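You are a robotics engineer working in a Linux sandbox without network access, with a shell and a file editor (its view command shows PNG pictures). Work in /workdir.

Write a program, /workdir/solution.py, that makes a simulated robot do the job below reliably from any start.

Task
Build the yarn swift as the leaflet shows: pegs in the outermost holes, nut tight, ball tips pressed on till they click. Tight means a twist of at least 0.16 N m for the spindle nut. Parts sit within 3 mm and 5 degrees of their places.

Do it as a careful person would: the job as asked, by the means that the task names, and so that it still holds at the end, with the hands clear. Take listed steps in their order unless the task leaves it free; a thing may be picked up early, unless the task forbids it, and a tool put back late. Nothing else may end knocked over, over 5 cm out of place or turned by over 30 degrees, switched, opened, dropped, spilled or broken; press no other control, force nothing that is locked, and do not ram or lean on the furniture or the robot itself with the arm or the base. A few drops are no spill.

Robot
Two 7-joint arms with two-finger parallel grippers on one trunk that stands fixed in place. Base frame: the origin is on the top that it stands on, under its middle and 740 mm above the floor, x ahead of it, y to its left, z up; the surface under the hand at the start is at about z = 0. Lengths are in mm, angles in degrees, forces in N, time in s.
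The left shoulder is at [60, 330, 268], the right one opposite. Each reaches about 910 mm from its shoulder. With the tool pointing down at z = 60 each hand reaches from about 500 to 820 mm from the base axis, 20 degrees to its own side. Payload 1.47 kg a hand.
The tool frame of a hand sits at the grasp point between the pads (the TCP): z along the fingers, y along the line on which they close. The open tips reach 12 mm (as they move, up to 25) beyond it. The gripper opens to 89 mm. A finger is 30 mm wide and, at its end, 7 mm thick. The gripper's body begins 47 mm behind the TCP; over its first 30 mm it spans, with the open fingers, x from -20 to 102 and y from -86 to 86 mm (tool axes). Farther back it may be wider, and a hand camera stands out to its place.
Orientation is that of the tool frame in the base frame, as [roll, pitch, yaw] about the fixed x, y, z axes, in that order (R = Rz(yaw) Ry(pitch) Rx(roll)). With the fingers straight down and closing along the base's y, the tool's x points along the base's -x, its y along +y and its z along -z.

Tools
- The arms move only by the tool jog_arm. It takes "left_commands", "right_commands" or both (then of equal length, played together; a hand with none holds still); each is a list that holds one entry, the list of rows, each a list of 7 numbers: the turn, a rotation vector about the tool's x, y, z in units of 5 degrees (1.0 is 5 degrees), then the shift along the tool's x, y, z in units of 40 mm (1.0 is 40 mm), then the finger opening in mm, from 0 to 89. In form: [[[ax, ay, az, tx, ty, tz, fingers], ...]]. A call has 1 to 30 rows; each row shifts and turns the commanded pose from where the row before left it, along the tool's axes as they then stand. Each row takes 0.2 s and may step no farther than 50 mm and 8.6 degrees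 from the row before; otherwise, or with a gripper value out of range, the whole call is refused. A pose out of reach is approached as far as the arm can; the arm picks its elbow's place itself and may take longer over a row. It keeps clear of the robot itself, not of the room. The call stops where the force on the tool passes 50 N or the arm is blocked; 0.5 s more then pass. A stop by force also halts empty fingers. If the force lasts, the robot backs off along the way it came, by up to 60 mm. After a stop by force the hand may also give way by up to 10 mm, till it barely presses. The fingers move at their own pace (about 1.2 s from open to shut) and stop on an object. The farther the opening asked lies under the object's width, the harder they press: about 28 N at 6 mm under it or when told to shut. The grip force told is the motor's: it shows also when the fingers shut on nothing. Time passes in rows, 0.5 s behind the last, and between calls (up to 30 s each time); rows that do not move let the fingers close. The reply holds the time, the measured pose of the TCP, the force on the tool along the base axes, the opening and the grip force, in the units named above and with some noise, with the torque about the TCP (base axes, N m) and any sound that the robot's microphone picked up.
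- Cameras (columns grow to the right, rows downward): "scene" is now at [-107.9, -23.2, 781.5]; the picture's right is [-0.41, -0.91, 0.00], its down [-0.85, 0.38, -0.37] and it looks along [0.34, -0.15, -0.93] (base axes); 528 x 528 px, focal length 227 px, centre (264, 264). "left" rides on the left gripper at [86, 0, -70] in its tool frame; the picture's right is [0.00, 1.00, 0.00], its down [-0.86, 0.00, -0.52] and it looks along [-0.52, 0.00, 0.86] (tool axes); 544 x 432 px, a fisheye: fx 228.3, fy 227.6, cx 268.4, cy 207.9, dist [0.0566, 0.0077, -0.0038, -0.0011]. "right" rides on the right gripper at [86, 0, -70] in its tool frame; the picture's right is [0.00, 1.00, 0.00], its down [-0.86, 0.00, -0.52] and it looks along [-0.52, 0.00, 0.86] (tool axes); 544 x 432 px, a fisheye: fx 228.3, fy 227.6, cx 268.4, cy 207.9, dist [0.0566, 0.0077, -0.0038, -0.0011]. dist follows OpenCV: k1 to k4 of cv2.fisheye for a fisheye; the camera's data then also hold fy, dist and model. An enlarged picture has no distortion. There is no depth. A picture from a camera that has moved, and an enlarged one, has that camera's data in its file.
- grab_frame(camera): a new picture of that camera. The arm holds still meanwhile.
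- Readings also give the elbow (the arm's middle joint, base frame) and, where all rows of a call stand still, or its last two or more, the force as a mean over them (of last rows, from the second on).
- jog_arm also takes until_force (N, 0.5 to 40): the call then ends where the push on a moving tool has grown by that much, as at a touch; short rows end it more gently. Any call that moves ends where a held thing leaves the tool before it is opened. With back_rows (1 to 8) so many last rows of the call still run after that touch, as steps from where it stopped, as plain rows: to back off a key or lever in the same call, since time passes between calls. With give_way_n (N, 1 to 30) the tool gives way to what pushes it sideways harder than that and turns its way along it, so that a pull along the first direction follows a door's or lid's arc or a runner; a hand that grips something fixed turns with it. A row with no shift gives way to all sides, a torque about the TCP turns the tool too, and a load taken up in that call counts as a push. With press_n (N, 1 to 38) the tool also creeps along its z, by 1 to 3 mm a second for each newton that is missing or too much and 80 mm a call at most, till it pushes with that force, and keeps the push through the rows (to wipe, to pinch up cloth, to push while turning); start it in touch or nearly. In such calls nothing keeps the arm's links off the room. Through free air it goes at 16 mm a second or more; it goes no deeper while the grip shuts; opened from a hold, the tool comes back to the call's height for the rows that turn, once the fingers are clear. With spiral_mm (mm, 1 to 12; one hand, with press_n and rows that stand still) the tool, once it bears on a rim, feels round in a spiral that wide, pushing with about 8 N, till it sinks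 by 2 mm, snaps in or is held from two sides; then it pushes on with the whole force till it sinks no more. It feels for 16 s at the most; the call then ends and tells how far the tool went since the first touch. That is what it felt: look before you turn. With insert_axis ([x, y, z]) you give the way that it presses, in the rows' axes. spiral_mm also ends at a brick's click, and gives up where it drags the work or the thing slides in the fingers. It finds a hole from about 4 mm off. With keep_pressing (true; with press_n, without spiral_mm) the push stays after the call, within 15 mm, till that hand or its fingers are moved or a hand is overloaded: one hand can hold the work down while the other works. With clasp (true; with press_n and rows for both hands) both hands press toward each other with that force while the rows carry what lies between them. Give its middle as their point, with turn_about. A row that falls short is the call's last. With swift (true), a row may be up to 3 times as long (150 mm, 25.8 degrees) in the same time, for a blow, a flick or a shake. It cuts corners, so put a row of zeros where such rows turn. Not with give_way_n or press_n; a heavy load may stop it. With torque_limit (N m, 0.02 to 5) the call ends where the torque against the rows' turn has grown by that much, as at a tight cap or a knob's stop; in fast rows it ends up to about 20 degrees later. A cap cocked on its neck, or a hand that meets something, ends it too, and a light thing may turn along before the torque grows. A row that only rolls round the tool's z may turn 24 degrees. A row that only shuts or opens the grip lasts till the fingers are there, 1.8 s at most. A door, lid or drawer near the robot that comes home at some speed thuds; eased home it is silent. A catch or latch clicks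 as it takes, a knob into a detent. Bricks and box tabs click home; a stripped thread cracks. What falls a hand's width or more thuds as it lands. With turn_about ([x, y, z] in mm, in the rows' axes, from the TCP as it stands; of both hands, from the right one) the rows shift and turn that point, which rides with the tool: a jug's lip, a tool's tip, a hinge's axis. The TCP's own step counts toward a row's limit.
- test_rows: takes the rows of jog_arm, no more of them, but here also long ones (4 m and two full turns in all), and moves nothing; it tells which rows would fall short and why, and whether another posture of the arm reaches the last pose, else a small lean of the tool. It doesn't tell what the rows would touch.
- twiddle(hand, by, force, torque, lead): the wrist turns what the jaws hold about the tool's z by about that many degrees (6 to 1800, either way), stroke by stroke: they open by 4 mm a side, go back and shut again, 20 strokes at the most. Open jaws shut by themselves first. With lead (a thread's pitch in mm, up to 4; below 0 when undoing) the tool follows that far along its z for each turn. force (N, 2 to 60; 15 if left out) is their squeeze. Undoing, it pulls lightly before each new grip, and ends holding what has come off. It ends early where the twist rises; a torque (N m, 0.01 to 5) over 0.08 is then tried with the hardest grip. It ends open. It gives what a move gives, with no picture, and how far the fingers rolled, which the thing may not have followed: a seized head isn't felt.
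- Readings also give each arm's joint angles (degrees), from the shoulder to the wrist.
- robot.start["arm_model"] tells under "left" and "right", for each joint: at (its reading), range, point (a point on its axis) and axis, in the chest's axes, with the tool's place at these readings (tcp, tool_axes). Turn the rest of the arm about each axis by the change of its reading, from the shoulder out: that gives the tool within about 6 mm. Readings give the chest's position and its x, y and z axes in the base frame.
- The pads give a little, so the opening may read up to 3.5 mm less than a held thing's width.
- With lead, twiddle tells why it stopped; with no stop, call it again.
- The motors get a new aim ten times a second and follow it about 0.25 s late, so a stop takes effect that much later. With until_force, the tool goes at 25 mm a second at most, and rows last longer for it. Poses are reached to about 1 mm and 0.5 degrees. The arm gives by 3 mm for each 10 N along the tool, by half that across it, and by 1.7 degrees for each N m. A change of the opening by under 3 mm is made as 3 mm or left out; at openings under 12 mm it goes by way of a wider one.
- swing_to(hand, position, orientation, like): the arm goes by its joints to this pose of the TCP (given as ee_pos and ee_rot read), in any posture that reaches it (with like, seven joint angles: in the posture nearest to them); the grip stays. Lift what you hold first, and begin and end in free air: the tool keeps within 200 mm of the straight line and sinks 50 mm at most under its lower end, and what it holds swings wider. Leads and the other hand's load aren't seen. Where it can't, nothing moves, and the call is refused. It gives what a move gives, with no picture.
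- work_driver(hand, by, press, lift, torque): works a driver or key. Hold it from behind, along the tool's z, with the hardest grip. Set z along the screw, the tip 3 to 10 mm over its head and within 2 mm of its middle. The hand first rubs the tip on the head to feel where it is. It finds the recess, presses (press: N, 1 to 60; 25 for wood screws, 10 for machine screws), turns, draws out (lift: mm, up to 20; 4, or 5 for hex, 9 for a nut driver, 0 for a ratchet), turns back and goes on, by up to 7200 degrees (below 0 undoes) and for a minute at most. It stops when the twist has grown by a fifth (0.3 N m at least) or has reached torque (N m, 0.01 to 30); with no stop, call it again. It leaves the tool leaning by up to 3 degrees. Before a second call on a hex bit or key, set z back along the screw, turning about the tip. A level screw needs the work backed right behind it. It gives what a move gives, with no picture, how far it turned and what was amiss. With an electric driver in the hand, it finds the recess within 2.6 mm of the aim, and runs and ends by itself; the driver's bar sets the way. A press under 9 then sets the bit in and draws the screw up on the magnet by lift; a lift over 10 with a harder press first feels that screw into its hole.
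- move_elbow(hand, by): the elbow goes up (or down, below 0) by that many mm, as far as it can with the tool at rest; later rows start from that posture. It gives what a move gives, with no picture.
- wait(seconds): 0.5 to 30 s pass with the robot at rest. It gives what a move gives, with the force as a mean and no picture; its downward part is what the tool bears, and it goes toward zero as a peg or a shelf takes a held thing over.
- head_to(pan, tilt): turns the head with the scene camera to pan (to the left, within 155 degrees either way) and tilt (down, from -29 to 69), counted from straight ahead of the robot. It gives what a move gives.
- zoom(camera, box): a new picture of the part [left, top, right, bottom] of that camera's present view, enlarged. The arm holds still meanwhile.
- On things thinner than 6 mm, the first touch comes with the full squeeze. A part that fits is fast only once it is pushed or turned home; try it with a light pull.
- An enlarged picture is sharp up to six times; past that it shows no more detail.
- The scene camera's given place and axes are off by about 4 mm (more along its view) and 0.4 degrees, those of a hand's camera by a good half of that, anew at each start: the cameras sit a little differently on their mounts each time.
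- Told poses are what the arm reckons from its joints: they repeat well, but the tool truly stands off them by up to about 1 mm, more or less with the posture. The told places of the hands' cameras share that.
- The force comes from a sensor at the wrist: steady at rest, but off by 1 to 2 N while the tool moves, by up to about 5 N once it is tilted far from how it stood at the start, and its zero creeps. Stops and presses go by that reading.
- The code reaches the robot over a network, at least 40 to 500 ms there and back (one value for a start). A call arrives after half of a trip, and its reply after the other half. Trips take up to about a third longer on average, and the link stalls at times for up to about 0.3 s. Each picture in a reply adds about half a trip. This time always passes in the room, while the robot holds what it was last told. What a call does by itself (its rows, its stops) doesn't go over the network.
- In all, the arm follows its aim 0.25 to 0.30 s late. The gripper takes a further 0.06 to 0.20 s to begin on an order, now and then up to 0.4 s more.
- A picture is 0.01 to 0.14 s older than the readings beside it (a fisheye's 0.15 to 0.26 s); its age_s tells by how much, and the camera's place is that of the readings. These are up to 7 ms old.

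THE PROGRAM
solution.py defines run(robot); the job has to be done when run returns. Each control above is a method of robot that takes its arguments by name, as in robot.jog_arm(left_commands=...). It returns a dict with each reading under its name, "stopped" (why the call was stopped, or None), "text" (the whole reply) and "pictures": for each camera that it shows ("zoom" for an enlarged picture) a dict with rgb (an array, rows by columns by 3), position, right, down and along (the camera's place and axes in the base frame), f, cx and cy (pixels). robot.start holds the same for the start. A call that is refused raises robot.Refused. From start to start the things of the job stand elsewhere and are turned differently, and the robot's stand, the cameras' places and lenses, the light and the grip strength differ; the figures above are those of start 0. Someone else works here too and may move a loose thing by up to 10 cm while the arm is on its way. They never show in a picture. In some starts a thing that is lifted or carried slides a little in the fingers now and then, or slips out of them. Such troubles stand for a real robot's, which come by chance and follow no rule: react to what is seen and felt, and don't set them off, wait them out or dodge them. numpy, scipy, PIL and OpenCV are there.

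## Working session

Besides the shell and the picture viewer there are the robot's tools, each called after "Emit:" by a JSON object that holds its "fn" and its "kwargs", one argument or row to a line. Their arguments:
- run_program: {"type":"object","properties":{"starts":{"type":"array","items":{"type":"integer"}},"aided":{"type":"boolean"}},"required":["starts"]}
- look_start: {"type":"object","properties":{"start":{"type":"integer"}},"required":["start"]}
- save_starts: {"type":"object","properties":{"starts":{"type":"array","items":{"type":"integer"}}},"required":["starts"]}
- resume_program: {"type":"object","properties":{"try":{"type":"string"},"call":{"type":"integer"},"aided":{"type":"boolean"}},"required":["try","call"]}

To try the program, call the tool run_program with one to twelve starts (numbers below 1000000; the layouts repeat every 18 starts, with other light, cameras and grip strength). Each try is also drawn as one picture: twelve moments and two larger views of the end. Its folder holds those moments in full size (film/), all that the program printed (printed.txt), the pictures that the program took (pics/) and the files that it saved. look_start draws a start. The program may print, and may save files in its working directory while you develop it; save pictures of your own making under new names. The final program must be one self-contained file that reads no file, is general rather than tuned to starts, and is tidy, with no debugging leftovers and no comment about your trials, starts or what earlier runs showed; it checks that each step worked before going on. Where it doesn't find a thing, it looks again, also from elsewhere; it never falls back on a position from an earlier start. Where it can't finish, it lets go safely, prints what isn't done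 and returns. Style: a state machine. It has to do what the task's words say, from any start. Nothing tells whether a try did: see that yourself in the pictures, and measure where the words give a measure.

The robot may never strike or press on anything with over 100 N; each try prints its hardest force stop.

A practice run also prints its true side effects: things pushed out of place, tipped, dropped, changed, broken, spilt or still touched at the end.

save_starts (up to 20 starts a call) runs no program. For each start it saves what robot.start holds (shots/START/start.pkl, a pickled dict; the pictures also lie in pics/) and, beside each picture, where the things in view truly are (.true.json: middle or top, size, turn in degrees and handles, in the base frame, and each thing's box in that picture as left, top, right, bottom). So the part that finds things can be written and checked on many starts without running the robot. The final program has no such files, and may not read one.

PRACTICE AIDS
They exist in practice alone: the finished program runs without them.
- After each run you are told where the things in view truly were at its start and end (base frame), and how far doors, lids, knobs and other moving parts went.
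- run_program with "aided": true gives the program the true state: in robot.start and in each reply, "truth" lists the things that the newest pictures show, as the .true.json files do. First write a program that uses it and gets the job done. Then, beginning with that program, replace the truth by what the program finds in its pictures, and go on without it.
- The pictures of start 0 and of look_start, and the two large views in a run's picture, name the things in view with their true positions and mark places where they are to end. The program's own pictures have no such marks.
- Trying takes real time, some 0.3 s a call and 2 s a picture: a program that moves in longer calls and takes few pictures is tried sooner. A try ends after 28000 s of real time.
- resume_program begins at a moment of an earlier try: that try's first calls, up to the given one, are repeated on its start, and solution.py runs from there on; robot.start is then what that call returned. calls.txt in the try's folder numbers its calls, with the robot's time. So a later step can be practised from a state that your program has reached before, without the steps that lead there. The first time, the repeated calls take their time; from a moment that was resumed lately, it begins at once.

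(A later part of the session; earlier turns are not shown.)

```bash
cd /workdir && cat src/30_arms.py && sed -n 1,181p src/10_parts.py
```

```text
# ---------------------------------------------------------------- the arms

class Chain:
    """One arm's joints, built from the model that the robot gives."""

    def __init__(self, model, chest):
        self.at = np.array(model['at'])
        self.limits = np.array(model['range'])
        self.points = np.array(model['point']) + chest
        self.axes = unit(np.array(model['axis']))
        self.tcp = np.array(model['tcp']) + chest
        self.tool = Rot.from_matrix(np.array(model['tool_axes']).T).as_matrix()
        self.shoulder = self.points[0]
        points, axes, tool = (v[0] for v in self.forward(np.zeros((1, 7))))
        self.signs = np.sign([axes[0, 2], axes[4, 2], axes[6, 2]])
        self.upper, self.fore = points[3] - points[1], points[4] - points[3]
        self.wrist = place_of(tool) - points[4]

    def forward(self, q):
        """Joint points, joint axes and tool poses for rows of joint angles."""
        turn, shift = np.tile(np.eye(3), (len(q), 1, 1)), np.zeros((len(q), 3))
        points, axes = [], []
        for j in range(7):
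            points.append(turn @ self.points[j] + shift)
            axes.append(turn @ self.axes[j])
            step = Rot.from_rotvec(np.outer(q[:, j] - self.at[j], self.axes[j]), degrees=True)
            turn = turn @ step.as_matrix()
            shift = points[-1] - turn @ self.points[j]
        return np.stack(points, 1), np.stack(axes, 1), frame(turn @ self.tcp + shift, turn @ self.tool)

    def inverse(self, poses):
        """Joint angles with the elbow upright for tool poses, and which of them are in reach."""
        poses = np.reshape(poses, (-1, 4, 4))
        z = poses[:, :3, 2]
        upper, fore = norm(self.upper), norm(self.fore)
        hub = place_of(poses) - self.wrist[2] * z - self.shoulder
        out = unit(hub * [1, 1, 0])
        side = unit(out - z * dot(out, z)[:, None])
        for _ in range(8):
            wrist = hub + self.wrist[0] * side
            ahead, span = np.sign(dot(wrist, out)), np.maximum(norm(wrist), 1.)
            azimuth = heading_of(wrist * ahead[:, None])
            rise = np.arctan2(norm(wrist[:, :2]) * ahead, wrist[:, 2])
            a, b = (np.arccos(np.clip((m * m + span ** 2 - n * n) / (2 * m * span), -1, 1))
                    for m, n in ((upper, fore), (fore, upper)))
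            pitch = rise + b - math.atan2(self.fore[0], self.fore[2])
            axis = flat(azimuth) * np.sin(pitch)[:, None] + UP * np.cos(pitch)[:, None]
            normal = flat(azimuth + 90)
            hinge = np.cross(axis, z)
            hinge = unit(hinge * np.sign(dot(hinge, normal))[:, None] + 1e-3 * normal)
            before, side = side, unit(np.cross(z, hinge))

        def angle(start, end, about):
            return np.degrees(np.arctan2(dot(np.cross(start, end), about), dot(start, end)))

        shoulder = np.degrees(rise - a - math.atan2(self.upper[0], self.upper[2]))
        q = np.stack([azimuth * self.signs[0], shoulder, 0 * azimuth, np.degrees(pitch) - shoulder,
                      angle(normal, hinge, axis) * self.signs[1], angle(axis, z, hinge),
                      angle(side, poses[:, :3, 0], z) * self.signs[2]], 1)
        ok = (span < upper + fore - 12) & (span > 90) & (norm(side - before) < .01)
        ok &= np.all((q > self.limits[:, 0] + 4) & (q < self.limits[:, 1] - 4), 1)
        return q, ok


SHUT_TIP = 24.3


def tip_reach(opening):
    """How far the fingertips stand beyond the TCP."""
    return float(np.interp(opening, (22, 32, 45, 60, 75, 89), (25, 24.7, 23.5, 20.9, 17, 12)))


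class Fingers(namedtuple('Fingers', 'opening')):
    """The edges of the fingertips that a hand's camera sees, in the tool's frame."""
    LINES = np.array([((-13, .5, 0), (13, .5, 0)), ((-15, .25, -3), (-15, .25, -30)),
                      ((15, 2.5, -1.2), (15, 6.5, -1.2)), ((15, 7.2, -1), (15, 7.2, -9))])

    def edges(self, eye):
        lines = self.LINES + (0, self.opening / 2, tip_reach(self.opening))
        return [stretch(a, b, norm(b - a) / 12.5) for side in (1, -1) for a, b in lines * (1, side, 1)]

    def holds(self, p):
        return np.zeros(p.shape[:-1], bool)


class Hand:
    """An arm with its gripper and camera.

    aim is the pose that the motors were last given; shortfalls are the poses to which the robot would not go.
    """

    def __init__(self, robot, name, readings):
        self.robot, self.name, self.readings = robot, name, readings
        self.chain = Chain(robot.start['arm_model'][name], np.array(robot.start['chest position']))
        lens = robot.start['pictures'][name]
        self.eye = inv(self.pose) @ Picture(lens).told
        self.lens = np.array([[lens['f'], 0, lens['cx']], [0, lens['fy'], lens['cy']], [0, 0, 1]])
        self.distortion, self.picture_size = np.array(lens['dist'], float), lens['rgb'].shape[1::-1]
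        self.mount, self.shortfalls = np.eye(4), []
        self.aim, self.opening, self.trail = self.pose, min(self.width, 89.), []
        self.load, self.load_pose, self.load_width, self.clicked = None, None, 0., False

    def reading(self, what):
        return np.array(self.readings[f'{self.name}_{what}'], float)

    @property
    def pose(self):
        return frame(self.reading('ee_pos'), Rot.from_euler('xyz', self.reading('ee_rot'), degrees=True).as_matrix())

    @property
    def joints(self):
        return self.reading('joint angles')

    @property
    def width(self):
        return float(self.reading('width'))

    @property
    def thrust(self):
        """How hard the hand presses down."""
        return float(self.reading('contact_force')[2])

    @property
    def holding(self):
        return self.load is not None and abs(self.width - self.load_width) < 5 and self.reading('finger_force') > 10

    def shuns(self, poses):
        """Which of the poses lie within 25 mm and about 45 degrees of a shortfall."""
        return np.any([(norm(place_of(poses - pose)) < 25) & (np.sum(poses[:, :3, :3] * pose[:3, :3], (1, 2)) > 2.4)
                       for pose in self.shortfalls], 0)

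    def take(self, part, load_pose):
        self.load, self.load_pose, self.load_width = part, load_pose, self.width

    def call(self, control, **arguments):
        try:
            reply = getattr(self.robot, control)(**arguments)
        except self.robot.Refused as refusal:
            raise Trouble(f'{control} was refused: {refusal}') from refusal
        self.readings.update({key: value for key, value in reply.items() if key != 'pictures'})
        heard = reply['text'].partition('heard:')[2]
        self.clicked |= 'snap' in heard or 'click' in heard
        return reply

    def jog(self, poses, **options):
        """One row to each of the poses. Tells why the call stopped early, if it did."""
        rows = [[*(turn_between(a, b) / 5), *(place_of(inv(a) @ b) / 40), self.opening]
                for a, b in zip([self.aim, *poses], poses)]
        stopped = self.call('jog_arm', **{f'{self.name}_commands': [np.array(rows).tolist()]}, **options)['stopped']
        if 'press_n' in options:
            self.aim = self.pose
        elif stopped:
            way = unit(place_of(poses[-1]) - place_of(self.aim))
            self.aim = shifted(self.aim, way * dot(way, place_of(self.pose) - place_of(self.aim)))
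        else:
            self.aim = poses[-1]
        if norm(place_of(self.aim) - place_of(self.pose)) > 8 + .6 * norm(self.reading('contact_force')):
            self.aim = self.pose
            if not stopped:
                self.shortfalls.append(poses[-1])
                return 'fell short'
        return stopped

    def glide(self, goal, step=30., **options):
        """Moves in a straight line, by step mm a row. Tells why it stopped early, if it did."""
        count = math.ceil(max(norm(place_of(goal) - place_of(self.aim)) / step,
                              norm(turn_between(self.aim, goal)) / min(step / 2, 7), 1e-3))
        poses = [between(self.aim, goal, (k + 1) / count) for k in range(count)]
        for first in range(0, count, 30):
            stopped = self.jog(poses[first:first + 30], **options)
            if stopped:
                return stopped
        return None

    def move(self, goal, step=30., **options):
        stopped = self.glide(goal, step, **options)
        if stopped:
            raise Trouble(f'the {self.name} hand was stopped: {stopped}')

    def home_in(self, goal, tolerance=.35):
        """Comes down on a pose, again and again with the miss taken out, as the joints have play."""
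        aim = goal
        for _ in range(3):
            self.move(raised(aim, 8))
            self.jog([raised(aim, 4), aim])
            miss = place_of(goal) - place_of(self.pose)
            if norm(miss[:2]) < tolerance:
                break
            aim = shifted(aim, .7 * miss)

    def swing(self, goal, joints):
        """Goes by the joints to a pose. Where the robot won't swing, the tool is led along the same way."""
        angles = Rot.from_matrix(goal[:3, :3]).as_euler('xyz', degrees=True)
        try:
            stopped = self.call('swing_to', hand=self.name, position=place_of(goal).tolist(),
                                orientation=angles.tolist(), like=joints.tolist())['stopped']
        except Trouble:
            way = np.linspace(self.joints, joints, 2 + int(abs(joints - self.joints).max() / 10))
            for pose in [*self.chain.forward(way)[2][1:-1], goal]:
                self.move(pose)
            return
        self.aim = self.pose if stopped else goal
        if stopped:
            raise Trouble(f'the {self.name} arm was stopped: {stopped}')

    def set_fingers(self, opening):
        self.opening = float(np.clip(opening, 0, 89))
        for _ in range(3):
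            before = self.width
            self.jog([self.aim] * 2)
            if abs(self.width - self.opening) < 2 or abs(self.width - before) < .5 or self.reading('finger_force') > 15:
                break

    def look(self, point, radius):
        """An enlarged picture of what lies within radius of a point."""
        local = carry(inv(self.pose @ self.eye), point)
        middle = cv2.fisheye.distortPoints(local[None, None, :2] / max(local[2], 1.), self.lens, self.distortion)[0, 0]
        half = int(np.clip(self.lens[0, 0] * radius / norm(local), 36, 140))
        corner = np.clip(middle - half, 0, np.array(self.picture_size) - 2 * half).astype(int)
        return self.zoom([*corner.tolist(), *(corner + 2 * half).tolist()])

    def zoom(self, box):
        data = self.call('zoom', camera=self.name, box=box)['pictures']['zoom']
        return Picture(data, self.mount, (self.pose, self.width, tip_reach(self.width)))

    def check_camera(self):
        """Corrects the camera's place on the hand by where it sees the open fingertips."""
        picture = self.look(carry(self.pose, UP * 8), self.width / 2 + 22)
        picture.gripper = None
        found = fit([picture], [Fingers(self.width)], self.pose, (5, 5, 5, 0, 0, 0), (6, 6, 10),
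                    frame(axes=self.eye[:3, :3]))
        if found.support > SEEN:
            self.mount = inv(picture.told) @ self.pose @ inv(found.pose) @ picture.pose


def tipping(hub, point, angle):
    """How the cross moves when it tips on its spindle, down on the side of a point."""
    out = unit((point - hub) * [1, 1, 0])
    return frame(hub + 10 * out) @ nudge([0, 0, 0, *(np.cross(UP, out) * angle)]) @ frame(-hub - 10 * out)


class Push:
    """A push at the end of an arm. The cross tips on its spindle under it, so the hand follows that arc.

    seat is the tool's pose with the part home and the cross level; height tells how far the part is from home.
    """
    PLAY, SLACK, GIVE = 4.3, .7, .11

    def __init__(self, hand, hub, seat, height):
        self.hand, self.hub, self.seat = hand, hub, seat
        self.rest, self.lead = hand.thrust, UP * height
        self.follow([self.tipped(shifted(seat, self.lead), angle) for angle in np.linspace(0, self.PLAY, 10)])

    def tipped(self, pose, angle):
        return tipping(self.hub, place_of(self.seat), angle) @ pose

    def follow(self, poses):
        stopped = self.hand.jog(poses)
        if stopped:
            raise Trouble(f'the push was stopped: {stopped}')
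        self.force = self.hand.thrust - self.rest
        self.angle = self.PLAY + self.SLACK + self.GIVE * self.force
        *self.drift, self.height = place_of(self.tipped(self.hand.pose, -self.angle)) - place_of(self.seat)

    def press(self, force, lowest):
        """Goes deeper till the force is reached or the height is down to lowest."""
        while self.force < force and self.height > lowest:
            by = np.clip(.6 * (force - self.force), 1, 2.5)
            self.lead = self.lead - [*(.4 * np.array(self.drift)), by]
            self.follow([self.tipped(shifted(self.seat, self.lead + UP * left), self.angle) for left in (by / 2, 0)])

    def rock(self, radius):
        """Circles about the line of the push, to free a held part that has caught on an edge."""
        leads = [*(self.lead + radius * flat(np.arange(0, 361, 45))), self.lead]
        self.follow([self.tipped(shifted(self.seat, lead), self.angle) for lead in leads])

    def lead_aside(self, by):
        """Takes the top of a peg along sideways. The push keeps the cross from turning with it."""
        self.seat = shifted(self.seat, by)
        self.follow([self.tipped(shifted(self.seat, self.lead - by * s), self.angle) for s in np.linspace(1, 0, 9)])

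    def roll(self, lean):
        """Leans the shut fingertips all round about a ball's middle, which rights one that sits askew."""
        middle = frame(UP * (SHUT_TIP + KINDS['ball'].width / 2))
        turns = lean * np.r_[.5, np.ones(13), .5, 0][:, None] * flat(np.arange(16) * 30.)
        self.follow([self.hand.aim @ middle @ nudge([0, 0, 0, *turn]) @ inv(middle) for turn in turns])

    def ease_off(self):
        """Takes the force off and lets the cross come back level."""
        slack, shares = UP * self.height, np.linspace(1, 0, 12)
        leads = slack + np.outer(np.maximum(2 * shares - 1, 0), self.lead - slack)
        self.hand.jog([self.tipped(shifted(self.seat, lead), self.angle * s) for lead, s in zip(leads, shares)])


# ---------------------------------------------------------------- shapes of the parts

def ring(centre, radius):
    rim = flat(np.linspace(0, 360, int(np.clip(5 * radius, 24, 64)), endpoint=False))
    return np.asarray(centre, float) + radius * rim, np.cross(UP, rim)


def stretch(a, b, spacing=3.):
    a, b = np.asarray(a, float), np.asarray(b, float)
    count = max(2, int(norm(b - a) / spacing))
    shares = (np.arange(count)[:, None] + .5) / count
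    return a + shares * (b - a), np.tile(unit(b - a), (count, 1))


class Drum(namedtuple('Drum', 'z0 r0 z1 r1 rims', defaults=('both',))):
    """A round solid about z; rims names the ends that show as edges."""

    def edges(self, eye):
        found = [ring((0, 0, z), r) for z, r, end in ((self.z0, self.r0, 'bottom'), (self.z1, self.r1, 'top'))
                 if self.rims in ('both', end)]
        grazing = (self.r0 + (self.r1 - self.r0) * (eye[2] - self.z0) / (self.z1 - self.z0)) / max(norm(eye[:2]), 1e-6)
        if abs(grazing) < .9 and self.z1 - self.z0 > 4:
            for side in flat(heading_of(eye) + np.array([1, -1]) * math.degrees(math.acos(grazing))):
                found.append(stretch(side * self.r0 + UP * self.z0, side * self.r1 + UP * self.z1, 2.))
        return found

    def holds(self, p):
        radius = np.interp(p[..., 2], (self.z0, self.z1), (self.r0, self.r1))
        return (p[..., 2] > self.z0) & (p[..., 2] < self.z1) & (norm(p[..., :2]) < radius - .05)


class Globe(namedtuple('Globe', 'z radius')):
    """A ball, cut off at z = 0."""

    def edges(self, eye):
        view = eye - UP * self.z
        near = self.radius / norm(view)
        across = unit(np.cross(view, [.01, 1, 0]))
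        axes = np.stack([across, np.cross(unit(view), across), unit(view)])
        points, tangents = ring((0, 0, self.radius * near), self.radius * math.sqrt(1 - near ** 2))
        points = points @ axes + UP * self.z
        return [(points[points[:, 2] > 0], (tangents @ axes)[points[:, 2] > 0])]

    def holds(self, p):
        return (p[..., 2] > 0) & (norm(p - UP * self.z) < self.radius - .3)


class Block(namedtuple('Block', 'x0 x1 width z0 z1')):
    """A stretch of a bar."""

    def edges(self, eye):
        half = self.width / 2
        found = [stretch((self.x0, y, z), (self.x1, y, z)) for y in (-half, half) for z in (self.z0, self.z1)]
        return found + [stretch((x, -half, self.z1), (x, half, self.z1), 1.5) for x in (self.x0, self.x1)]

    def holds(self, p):
        return ((p[..., 0] > self.x0) & (p[..., 0] < self.x1) & (abs(p[..., 1]) < self.width / 2)
                & (p[..., 2] > self.z0) & (p[..., 2] < self.z1))


class Bore(namedtuple('Bore', 'x z radius')):
    """The mouth of a hole."""

    def edges(self, eye):
        return [ring((self.x, 0, self.z), self.radius)]

    def holds(self, p):
        return np.zeros(p.shape[:-1], bool)


class Notch(namedtuple('Notch', 'x width z')):
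    """Two edges across a bar, x from its middle."""

    def edges(self, eye):
        half = self.width / 2 - 3
        return [stretch((x, -half, self.z), (x, half, self.z), 1.5) for x in (-self.x, self.x)]

    def holds(self, p):
        return np.zeros(p.shape[:-1], bool)


def bar(length, width, height, notch_up, holes=()):
    """A bar with chamfered edges; its middle hole comes last."""
    end, face, notch, mouth = length / 2, width - .4, width / 2 + .3, width / 2 + 1.8
    holes = [Bore(side * x, height, 5.15) for x in holes for side in (-1, 1)]
    if not notch_up:
        return [Block(-end, end, face, 0, height), *holes, Bore(0, height, 5.15)]
    return [Block(-end, -mouth, face, 0, height), Block(mouth, end, face, 0, height), Notch(notch, width, height - 1.5),
            Block(-notch, notch, face, 0, height / 2), *holes, Bore(0, height / 2, 5.15)]


def bored(height, side, face, hole):
    """The top of a turned part: its chamfer and its countersunk hole."""
    return [Drum(height - 1, side, height, face, 'top'), Bore(0, height, hole + 1), Bore(0, height - 1, hole)]


SPINDLE_TOP = 115.
SPINDLE = [Drum(95, 4.09, SPINDLE_TOP - 1.5, 4.09, 'none'), Drum(SPINDLE_TOP - 1.5, 4.09, SPINDLE_TOP, 3.05, 'top')]
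PEG_TOP, PEG_SHOULDER, PEG_STEM = 99.5, 89.5, 16.
STUD = [Drum(PEG_SHOULDER, 3.85, PEG_TOP - 1.6, 3.85, 'none'), Drum(PEG_TOP - 1.6, 3.85, PEG_TOP, 2.85, 'top')]
COLLAR = Drum(0, 14, 3.5, 14)
PEG_HOLES = (120., 160., 200.)
PEG_RADIUS = PEG_HOLES[-1]
RACK_PLACES = (-84., -28., 28., 84.)

# The room that a thing takes: length, width, lowest and highest z. A round thing has no length.
Kind = namedtuple('Kind', 'patch length width bottom top solids')
KINDS = {
    'base': Kind('foot', 300, 40, 0, 22, [*bar(300, 40, 22, True)[:-1], Drum(22, 4.09, 95, 4.09, 'none'), *SPINDLE]),
    'foot': Kind('foot', 300, 40, 0, 22, bar(300, 40, 22, False)),
    'lower arm': Kind('arm', 440, 34, 0, 18, bar(440, 34, 18, True, PEG_HOLES)),
    'upper arm': Kind('arm', 440, 34, 0, 18, bar(440, 34, 18, False, PEG_HOLES)),
    'spacer': Kind('spacer', 0, 45, 0, 40, [Drum(0, 22, 12, 22, 'bottom'), Drum(12, 22, 39, 17.1, 'none'),
                                            Bore(0, 0, 5.5), *bored(39.6, 17.1, 16.2, 4.5)]),
    'washer': Kind('washer', 0, 32, 0, 8, [Drum(0, 16, 6.6, 16, 'bottom'), *bored(7.6, 16, 15.55, 4.45)]),
    'nut': Kind('nut', 0, 29, 0, 14, [Drum(0, 9, 4, 9), Drum(4, 14.7, 13, 14.7, 'bottom'),
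                                      Bore(0, 0, 5.3), *bored(14, 14.7, 14.2, 4.3)]),
    'ball': Kind('ball', 0, 28, 0, 24, [Globe(10, 13.6), Drum(0, 9.8, 4, 12.2, 'bottom'),
                                        Bore(0, 0, 5.2), Bore(0, 1, 4.1)]),
    'peg': Kind('peg', 0, 14, -PEG_STEM, PEG_TOP, [Drum(-PEG_STEM, 4.8, 0, 4.8, 'none'), COLLAR,
                                                   Drum(6, 6.85, PEG_SHOULDER, 6.85, 'top'), *STUD]),
    'rack': Kind('rack', 232, 50, 0, 22, None),
    'leaflet': Kind('leaflet', 430, 10, 0, 263, None),
}
KIT = ('lower arm', 'upper arm', 'base', 'foot', 'leaflet', 'rack', 'spacer', 'nut',
       *['washer'] * 2, *['ball'] * 4, *['peg'] * 4)
# Bars that look alike from afar; the first has its notch up.
TWINS = {'arm': ('lower arm', 'upper arm'), 'foot': ('base', 'foot')}
# The tilts at which a part can come to rest on the table.
RESTS = {'base': (0, 90), 'spacer': (0, 100, 180), 'nut': (0, 90, 180), 'ball': (0, 112, 145, 180), 'peg': (94.5,)}


def resting(name, tilt):
    """The pose of a part that rests on the table with its middle over the origin and its top tilted toward x."""
    kind = KINDS[name]
    if not tilt:
        return np.eye(4)
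    pose = nudge([0, 0, 0, 0, tilt, 0]) @ upright(-UP * (kind.bottom + kind.top) / 2, 90 * bool(kind.length))
    eye = carry(inv(pose), (0, 999, 0))
    points = np.vstack([edge for solid in kind.solids for edge, _ in solid.edges(eye)])
    return raised(pose, -carry(pose, points)[:, 2].min())


class Part:
    """A thing of the kit. pose is None while it is missing; misses are the places where it was sought in vain."""

    def __init__(self, name, pose=None):
        self.name, self.pose, self.fitted, self.misses = name, pose, False, []

    @property
    def kind(self):
        return KINDS[self.name]

    @property
    def fallen(self):
        return self.pose is not None and tilt_of(self.pose) > 45

    @property
    def rest(self):
        """The part's pose in a level frame under its middle."""
        return resting(self.name, tilt_of(self.pose) * self.fallen)

    @property
    def ground(self):
        """That level frame, on the table."""
        level = self.pose @ inv(self.rest)
        return upright(place_of(level) * [1, 1, 0], yaw_of(level))

    def lose(self):
        if self.pose is not None:
            self.misses.append(self.pose)
        self.pose, self.fitted = None, False

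    def find(self, ground):
        """Notes where the part was sighted. The rack's ends look alike, so it has turned as little as it can."""
        if self.name == 'rack' and self.misses:
            before = yaw_of(self.misses[-1])
            ground = upright(place_of(ground), before + wrap(yaw_of(ground) - before, 180))
        self.pose = ground @ resting(self.name, RESTS.get(self.name, (0,))[0])
```

```bash
cd /workdir && cat src/20_vision.py && cat tmp/ext.py
```

```text
# ---------------------------------------------------------------- pictures

# Colours as log(R/G), log(G/B) and log(G) against the table's: (middle, spread).
COLOURS = {
    'table': ((0, 0, -.1), (.09, .09, .7)),
    'white': ((.17, .2, .7), (.08, .09, .3)),
    'paper': ((.2, .27, .45), (.08, .1, .35)),
    'pine': ((.32, .48, .5), (.09, .14, .3)),
    'walnut': ((.42, .32, -.3), (.12, .11, .45)),
    'oak': ((.4, .52, -.15), (.1, .13, .4)),
    'cherry': ((.68, .52, -.4), (.13, .18, .5)),
    'red': ((1.08, .24, -.7), (.22, .14, .6)),
    'brass': ((.45, 1.15, -.1), (.17, .35, .6)),
}
TO_TONES = np.array([[1, 0, 0], [-1, 1, 1], [0, -1, 0]], np.float32)


def sample(image, pixels):
    """The image at pixel places of any shape; NaN outside of it."""
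    spots = pixels.reshape(-1, pixels.shape[-2], 2).astype(np.float32)
    found = cv2.remap(image, spots, None, cv2.INTER_LINEAR, borderValue=(np.nan,) * 4)
    return found.reshape(pixels.shape[:-1] + image.shape[2:])


class Picture:
    """A pinhole picture, its camera's told pose and the correction of that pose."""

    def __init__(self, data, mount=np.eye(4), gripper=None):
        self.gripper = gripper
        axes = np.stack([data['right'], data['down'], data['along']], 1)
        self.told = frame(data['position'], Rot.from_matrix(axes).as_matrix())
        self.pose = self.told @ mount
        self.focal, self.centre = data['f'], np.array([data['cx'], data['cy']]) - .5
        self.rgb = np.asarray(data['rgb'], np.float32)

    def project(self, points):
        local = (points - place_of(self.pose)) @ self.pose[:3, :3]
        return self.focal * local[..., :2] / np.maximum(local[..., 2:], 1e-3) + self.centre

    def scale(self, point):
        """Pixels per mm at a point."""
        return self.focal / ((point - place_of(self.pose)) @ self.pose[:3, 2])

    def hides(self, points):
        """Which points lie behind the fingers or the body of the camera's own gripper."""
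        if self.gripper is None:
            return np.zeros(len(points), bool)
        tool, opening, reach = self.gripper
        points, eye = carry(inv(tool), points), carry(inv(tool), place_of(self.pose))
        x, y, z = np.moveaxis(eye + (points - eye)[:, None] * np.linspace(.3, 1, 60)[:, None], -1, 0)
        out = abs(y) - opening / 2
        finger = (abs(x) < 16) & (z < reach + 1) & (out > -.5) & (out < np.interp(z, (-30, -5, reach), (45, 14, 9)))
        return np.any(finger | (x < 21) & (z < -45), 1)

    def tones(self, blur):
        return np.log(cv2.GaussianBlur(self.rgb, (0, 0), blur) + 6) @ TO_TONES

    def table_tone(self):
        """The tone of the blue table top, which serves as the white balance."""
        tones = self.tones(2)[::4, ::4].reshape(-1, 3)
        warmth = tones[:, 0] + tones[:, 1]
        return np.median(tones[warmth < np.percentile(warmth, 8) + .13], 0)

    def slopes(self, blur):
        """Structure tensor (xx, xy, yy) of the colour, with light and shade counting less."""
        image = np.log(cv2.GaussianBlur(self.rgb, (0, 0), blur) + 20) @ TO_TONES
        image *= np.float32([1, 1, .4]) * blur
        dy, dx = np.gradient(image, axis=(0, 1))
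        return np.stack([(dx * dx).sum(2), (dx * dy).sum(2), (dy * dy).sum(2)], 2)


def likeness(tones, *colours):
    """How much each tone looks like one of the colours, from 0 to 1."""
    miss = np.min([np.sum(((tones - COLOURS[c][0]) / COLOURS[c][1]) ** 2, -1) for c in colours], 0)
    return np.nan_to_num(1 / (1 + (miss / 5) ** 3)).astype(np.float32)


# ---------------------------------------------------------------- finding things from afar

# Seen from above at a height: a rectangle, or a disc (no width), of some colours on the table.
# A sighting's score is told as a share of the least that counts as clear.
Patch = namedtuple('Patch', 'colours height length width least')
PATCHES = {
    'foot': Patch(('walnut',), 18, 300, 40, .66),
    'arm': Patch(('pine',), 15, 440, 34, .6),
    'rack': Patch(('oak', 'cherry'), 20, 232, 50, .5),
    'leaflet': Patch(('paper',), 0, 420, 10, .6),
    'spacer': Patch(('cherry',), 20, 40, 0, .6),
    'washer': Patch(('white',), 6, 32, 0, .75),
    'nut': Patch(('brass',), 8, 26, 0, .55),
    'ball': Patch(('red',), 12, 26, 0, .4),
    'peg': Patch(('cherry',), 9, 108, 14, .6),
    'tipped base': Patch(('walnut',), 30, 300, 24, .66),
}
CELL, DIM = 2.5, .7
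Sighting = namedtuple('Sighting', 'score pose')


def patch_points(kind):
    """Sample points inside a thing's patch and around it."""
    length, width = PATCHES[kind].length, PATCHES[kind].width
    if not width:
        rim = flat(np.arange(0, 360, 22.5))[:, :2]
        return (np.vstack([rim * length * .27, rim * length * .38]),
                np.vstack([rim * (length * .62 + 4), rim * (length * .62 + 8)]))
    along = np.linspace(4 - length / 2, length / 2 - 4, 16)
    ends = [(s * (length / 2 + gap), 0) for s in (1, -1) for gap in (6, 9, 12, 16)]
    if kind == 'leaflet':
        return np.array([(x, 5) for x in along]), np.array([(x, -9) for x in along] + ends)
    inside = [(x, s * (width / 2 - 5)) for x in along for s in (1, -1)]
    return np.array(inside), np.array([(x, s * (width / 2 + 9)) for x in along for s in (1, -1)] + ends)


def sight(picture, kind):
    """The likely places of a kind of thing in a picture from high up."""
    colours, height, length, width, least = PATCHES[kind]
    eye = place_of(picture.pose)
    corner = np.array([-300., eye[1] - 700])
    cells = np.stack(np.meshgrid(np.arange(450), np.arange(560), indexing='ij'), -1)
    ground = np.dstack([corner + CELL * cells, np.full(cells.shape[:2], height)])
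    tones = sample(picture.tones(.8), picture.project(ground)) - picture.table_tone()
    own = likeness(tones, *colours)
    around = likeness(tones, 'table', *(('cherry',) if kind == 'rack' else ()))
    inside, outside = patch_points(kind)

    def rate(spots, yaws):
        turns = upright((0, 0, 0), yaws)[:, :2, :2] / CELL
        means = [np.nan_to_num(sample(image, (spots[:, None] + points @ turns.transpose(0, 2, 1))[..., ::-1])).mean(1)
                 for image, points in ((own, inside), (around, outside))]
        return means[0] * means[1]

    step, span = 2 if width else 1, int(((width or length) * 1.2 + 24) / CELL)
    likely = (cv2.blur(own, (5, 5)) > .25) & (cv2.blur(around, (span, span)) > .1)
    seeds = np.argwhere(likely[::step, ::step])[:30000] * step
    if not len(seeds):
        return []
    yaws = [0] if not width else np.arange(-140, -39, 3) if kind == 'leaflet' else np.arange(0, 180, 3)
    scores = np.array([rate(seeds, np.full(len(seeds), yaw)) for yaw in yaws])
    best, found = scores.max(0), []
    fine = lattice(*[np.linspace(-3, 3, 13)] * 2, np.linspace(-3, 3, 13) if width else [0])
    while len(found) < 30 and best.max() > .15:
        i = best.argmax()
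        trials = fine + [*seeds[i], yaws[scores[:, i].argmax()]]
        rates = rate(trials[:, :2], trials[:, 2])
        x, y, yaw = trials[rates >= rates.max() * .97].mean(0)
        pose = upright([*(corner + CELL * np.array([x, y])), 0], yaw)
        found.append(Sighting(float(rates.max()) / least, pose))
        local = abs((seeds - [x, y]) * CELL @ pose[:2, :2])
        best[(local[:, 0] < length * .7) & (local[:, 1] < (width or length) * .7)] = 0
    return [s for s in found if s.score > DIM]


def table_sides(pictures):
    """The y of the table's right and left edge, as far as the pictures show it."""
    ys = np.arange(-1300., 1300, 10)
    ground = np.stack(np.meshgrid(np.arange(0., 700, 10), ys, [0.]), -1)[:, :, 0]
    blue = np.max([likeness(sample(p.tones(.8), p.project(ground)) - p.table_tone(), 'table') for p in pictures], 0)
    rows = ys[np.sum(blue > .6, 1) >= 8]
    if not len(rows):
        raise Trouble('the table is not in view')
    return rows.min(), rows.max()


# ---------------------------------------------------------------- measuring from near by

def outline(solids, pose, eye):
    """Points on the edges that an eye sees of a body, and their directions, in its own frame."""
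    eye = carry(inv(pose), eye)
    points, tangents = (np.vstack(v) for v in zip(*(e for s in solids for e in s.edges(eye))))
    rays = points[:, None] + unit(eye - points)[:, None] * np.geomspace(1.2, 110, 22)[:, None]
    seen = ~np.any([s.holds(rays).any(1) for s in solids], 0)
    return points[seen], tangents[seen]


def edge_strength(slopes, pixels, normals):
    xx, xy, yy = np.moveaxis(sample(slopes, pixels), -1, 0)
    u, v = normals[..., 0], normals[..., 1]
    across = np.maximum(xx * u * u + 2 * xy * u * v + yy * v * v, 0)
    return np.sqrt(across) - np.sqrt(np.maximum(xx + yy - across, 0))


class Trace:
    """A body's outline in one picture, and the picture's edges next to it."""
    MARGIN = 6

    def __init__(self, picture, solids, pose):
        self.picture = picture
        points, tangents = outline(solids, pose, place_of(picture.pose))
        pixels = picture.project(carry(pose, points))
        inside = np.all((pixels > self.MARGIN) & (pixels < len(picture.rgb) - self.MARGIN), 1)
        inside &= ~picture.hides(carry(pose, points))
        self.points, self.pixels = points[inside], pixels[inside]
        ahead = picture.project(carry(pose, self.points + .1 * tangents[inside])) - self.pixels
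        self.normals = unit(ahead[:, ::-1] * [1, -1])
        self.scale = picture.scale(carry(pose, self.points))

    def snap(self, slopes, span):
        """Takes for each point the strongest edge within span mm across the outline."""
        offsets = np.linspace(-span, span, 33)
        steps = self.normals[:, None] * (self.scale[:, None] * offsets)[..., None]
        strength = np.nan_to_num(edge_strength(slopes, self.pixels[:, None] + steps, self.normals[:, None]))
        peaks = np.zeros_like(strength)
        middle = strength[:, 1:-1]
        peaks[:, 1:-1] = middle * ((middle >= strength[:, 2:]) & (middle >= strength[:, :-2]))
        rows, best = np.arange(len(peaks)), (peaks * (1 - .6 * (offsets / span) ** 2)).argmax(1)
        self.edges = self.pixels + steps[rows, best]
        self.weights = np.clip(peaks[rows, best] / .02 - .2, 0, 1)

    def misses(self, pose):
        pixels = self.picture.project(carry(pose, self.points))
        return np.sum((pixels - self.edges) * self.normals, 1) / self.scale


Fit = namedtuple('Fit', 'pose support traces')
CLEAR, SEEN, FAINT = .62, .45, .3


def fit(pictures, solids, guess, spread, search, about=np.eye(4)):
    """Lays a body's outline on the edges in the pictures.

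    spread tells how far the pose may be off, as shift and turn of a frame about that rides on the body.
    The shifts up to search (by axis) are tried out first. support is the share of the outline found.
    """
    spread, six = np.array(spread, float), np.zeros(6)
    free = spread > 0
    traces = [Trace(p, solids, guess) for p in pictures]
    if min(len(t.points) for t in traces) < 12:
        return Fit(guess, 0., traces)
    step = max(.5, max(search) / 20)
    grid = lattice(*[np.arange(-(s // step), s // step + 1) * step for s in search])
    score = 0
    for t in traces:
        few = slice(None, None, 1 + len(t.points) // 250)
        pixels = t.picture.project(carry(guess, t.points[few] + grid[:, None] @ about[:3, :3].T))
        blur = max(1.2, .8 * step * np.median(t.scale))
        strength = np.nan_to_num(edge_strength(t.picture.slopes(blur), pixels, t.normals[few]))
        score = score + (strength / (abs(strength) + .04)).mean(1)
    six[:3] = grid[np.argmax(score)]
    slopes = [p.slopes(1.5) for p in pictures]

    def pose_at(values):
        six[free] = values
        return guess @ about @ nudge(six) @ inv(about)

    def residuals(values):
        pose = pose_at(values)
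        return np.concatenate([t.weights * t.misses(pose) for t in traces] + [.25 * values / spread[free]])

    pose = guess @ about @ nudge(six) @ inv(about)
    for span in (2.5, 1.6, 1., .7):
        traces = [Trace(p, solids, pose) for p in pictures]
        if min(len(t.points) for t in traces) < 12:
            return Fit(guess, 0., traces)
        for t, s in zip(traces, slopes):
            t.snap(s, span)
        pose = pose_at(least_squares(residuals, six[free], loss='cauchy', f_scale=span / 4, max_nfev=12).x)
    support = min(np.mean(t.weights * (abs(t.misses(pose)) < .5)) for t in traces)
    return Fit(pose, float(support), traces)


def best_fit(fits):
    return max(fits, key=lambda f: f.support * len(f.traces[0].points))


def shows(picture, solids, pose):
    """The share of a body's outline that the picture shows at a pose."""
    trace = Trace(picture, solids, pose)
    if len(trace.points) < 12:
        return 0.
    trace.snap(picture.slopes(1.5), 1.5)
    return float(np.mean(trace.weights * (abs(trace.misses(pose)) < 1.2)))


def turn_of(picture, part):
    """How far a bar has turned about its middle, by up to an eighth of a round."""
    solids, slopes = part.kind.solids[:-1], picture.slopes(3)

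    def score(trial):
        trace = Trace(picture, solids, trial)
        if len(trace.points) < 12:
            return -1
        strength = np.nan_to_num(edge_strength(slopes, trace.pixels[None], trace.normals))
        return np.mean(strength / (abs(strength) + .04))

    guess = max(part.pose @ upright((0, 0, 0), np.arange(-44, 44.1, .75)), key=score)
    found = fit([picture], solids, guess, (1, 1, 0, 0, 0, 2), (0, 0, 0))
    return wrap(yaw_of(found.pose) - yaw_of(part.pose))


def fit_rest(picture, part):
    """The fit of that way to rest on the table which explains most of a part's edges."""
    ground, fits = part.ground, []
    for tilt in RESTS[part.name]:
        rest, turned = resting(part.name, tilt), bool(tilt % 180)
        spread = (8, 8, 0, 0, 0, 8 * bool(turned or part.kind.length))
        for yaw in range(0, 360, 360 if not turned else 90 if part.name in ('base', 'peg') else 15):
            guess = ground @ upright((0, 0, 0), yaw) @ rest
            fits.append(fit([picture], part.kind.solids, guess, spread, (15, 15, 0), inv(rest)))
    return max(fits, key=lambda f: len(f.traces[0].points) * (f.support - .5) + 4 * f.pose[2, 2] - 99 * (not f.support))


def fit_mount(pictures, solids, guess):
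    """Corrects a camera's place on its hand from pictures of one body: the correction and the body's pose."""
    spread = np.array([2.5] * 3 + [.25] * 3 + [30, 30, .3, 5])
    values = np.zeros(10)

    def pose_at(v):
        for picture in pictures:
            picture.pose = picture.told @ nudge(v[:6])
        return guess @ upright(v[6:9], v[9])

    def residuals(v):
        pose = pose_at(v)
        return np.concatenate([t.weights * t.misses(pose) for t in traces] + [.5 * v / spread])

    for search in (10, 2):
        pose = pose_at(values)
        fits = [fit([p], solids, pose, (5, 5, 1.5, 0, 0, 2), (search, search, 0)) for p in pictures]
        traces = [f.traces[0] for f in fits if f.support > .35]
        if len(traces) < 3:
            raise Trouble('the spindle is not seen well enough to check the camera')
        values = least_squares(residuals, values, loss='soft_l1', f_scale=.25, max_nfev=30).x
    return nudge(values[:6]), pose_at(values)

def _truth(hand, near=None):
    return [(t.get('name')[-4:], t.get('centre'), t.get('tilt')) for t in hand.readings.get('truth', []) if t.get('centre') and (near is None or t['centre'][2] > 120 and norm(np.array(t['centre'][:2]) - near[:2]) < 40)]
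_loc = Job.locate
def _locate(self, what, *a):
    r = _loc(self, what, *a)
    if what == 'collar':
        T = _truth(self.hand, place_of(self.part.pose)); log('LEAN', len(self.built), r, 'truth', T)
        _N['bt'] = max([t[2] or 0 for t in T if t[0] == ' tip'], default=0)
    return r
Job.locate = _locate
_tick = Job.tick_off
def _tick_off(self):
    k = ('fix', len(self.built)); n = _N.get(k, 0)
    if self.part.name == 'ball' and _N.get('bt', 0) >= 3 and n < 3:
        _N[k] = n + 1; log('FIX', n); self.rightings = 0
        push = self.start_press(1); push.press((18, 18, 26)[n], -6)
        if n == 1: push.roll(5)
        push.ease_off(); self.hand.move(raised(self.hand.aim, 30), 10)
        return self.check
    return _tick(self)
Job.tick_off = _tick_off
_pin = Job.push_in
def _push_in(self):
    if len(self.built) == 15 and not _N.get('off'):
        _N['off'] = 1; g = np.random.default_rng(int(abs(self.target[0, 3]) * 100)); by = flat(g.uniform(0, 360)) * g.uniform(2.2, 4.5); log('AIMOFF', by)
        self.aim_at(shifted(self.target, by))
    return _pin(self)
Job.push_in = _push_in
_fo = Push.follow
def _f2(s, poses):
    _fo(s, poses); log('      tilts', [t[2] for t in _truth(s.hand, place_of(s.seat))])
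Push.follow = _f2
_bp = Job.bears_pull
def _bears(self):
    r = _bp(self); log('PULL', r); return r
Job.bears_pull = _bears
_fin = Job.finish
def _finish(self):
    log('END', _truth(self.hand)); return _fin(self)
Job.finish = _finish
```

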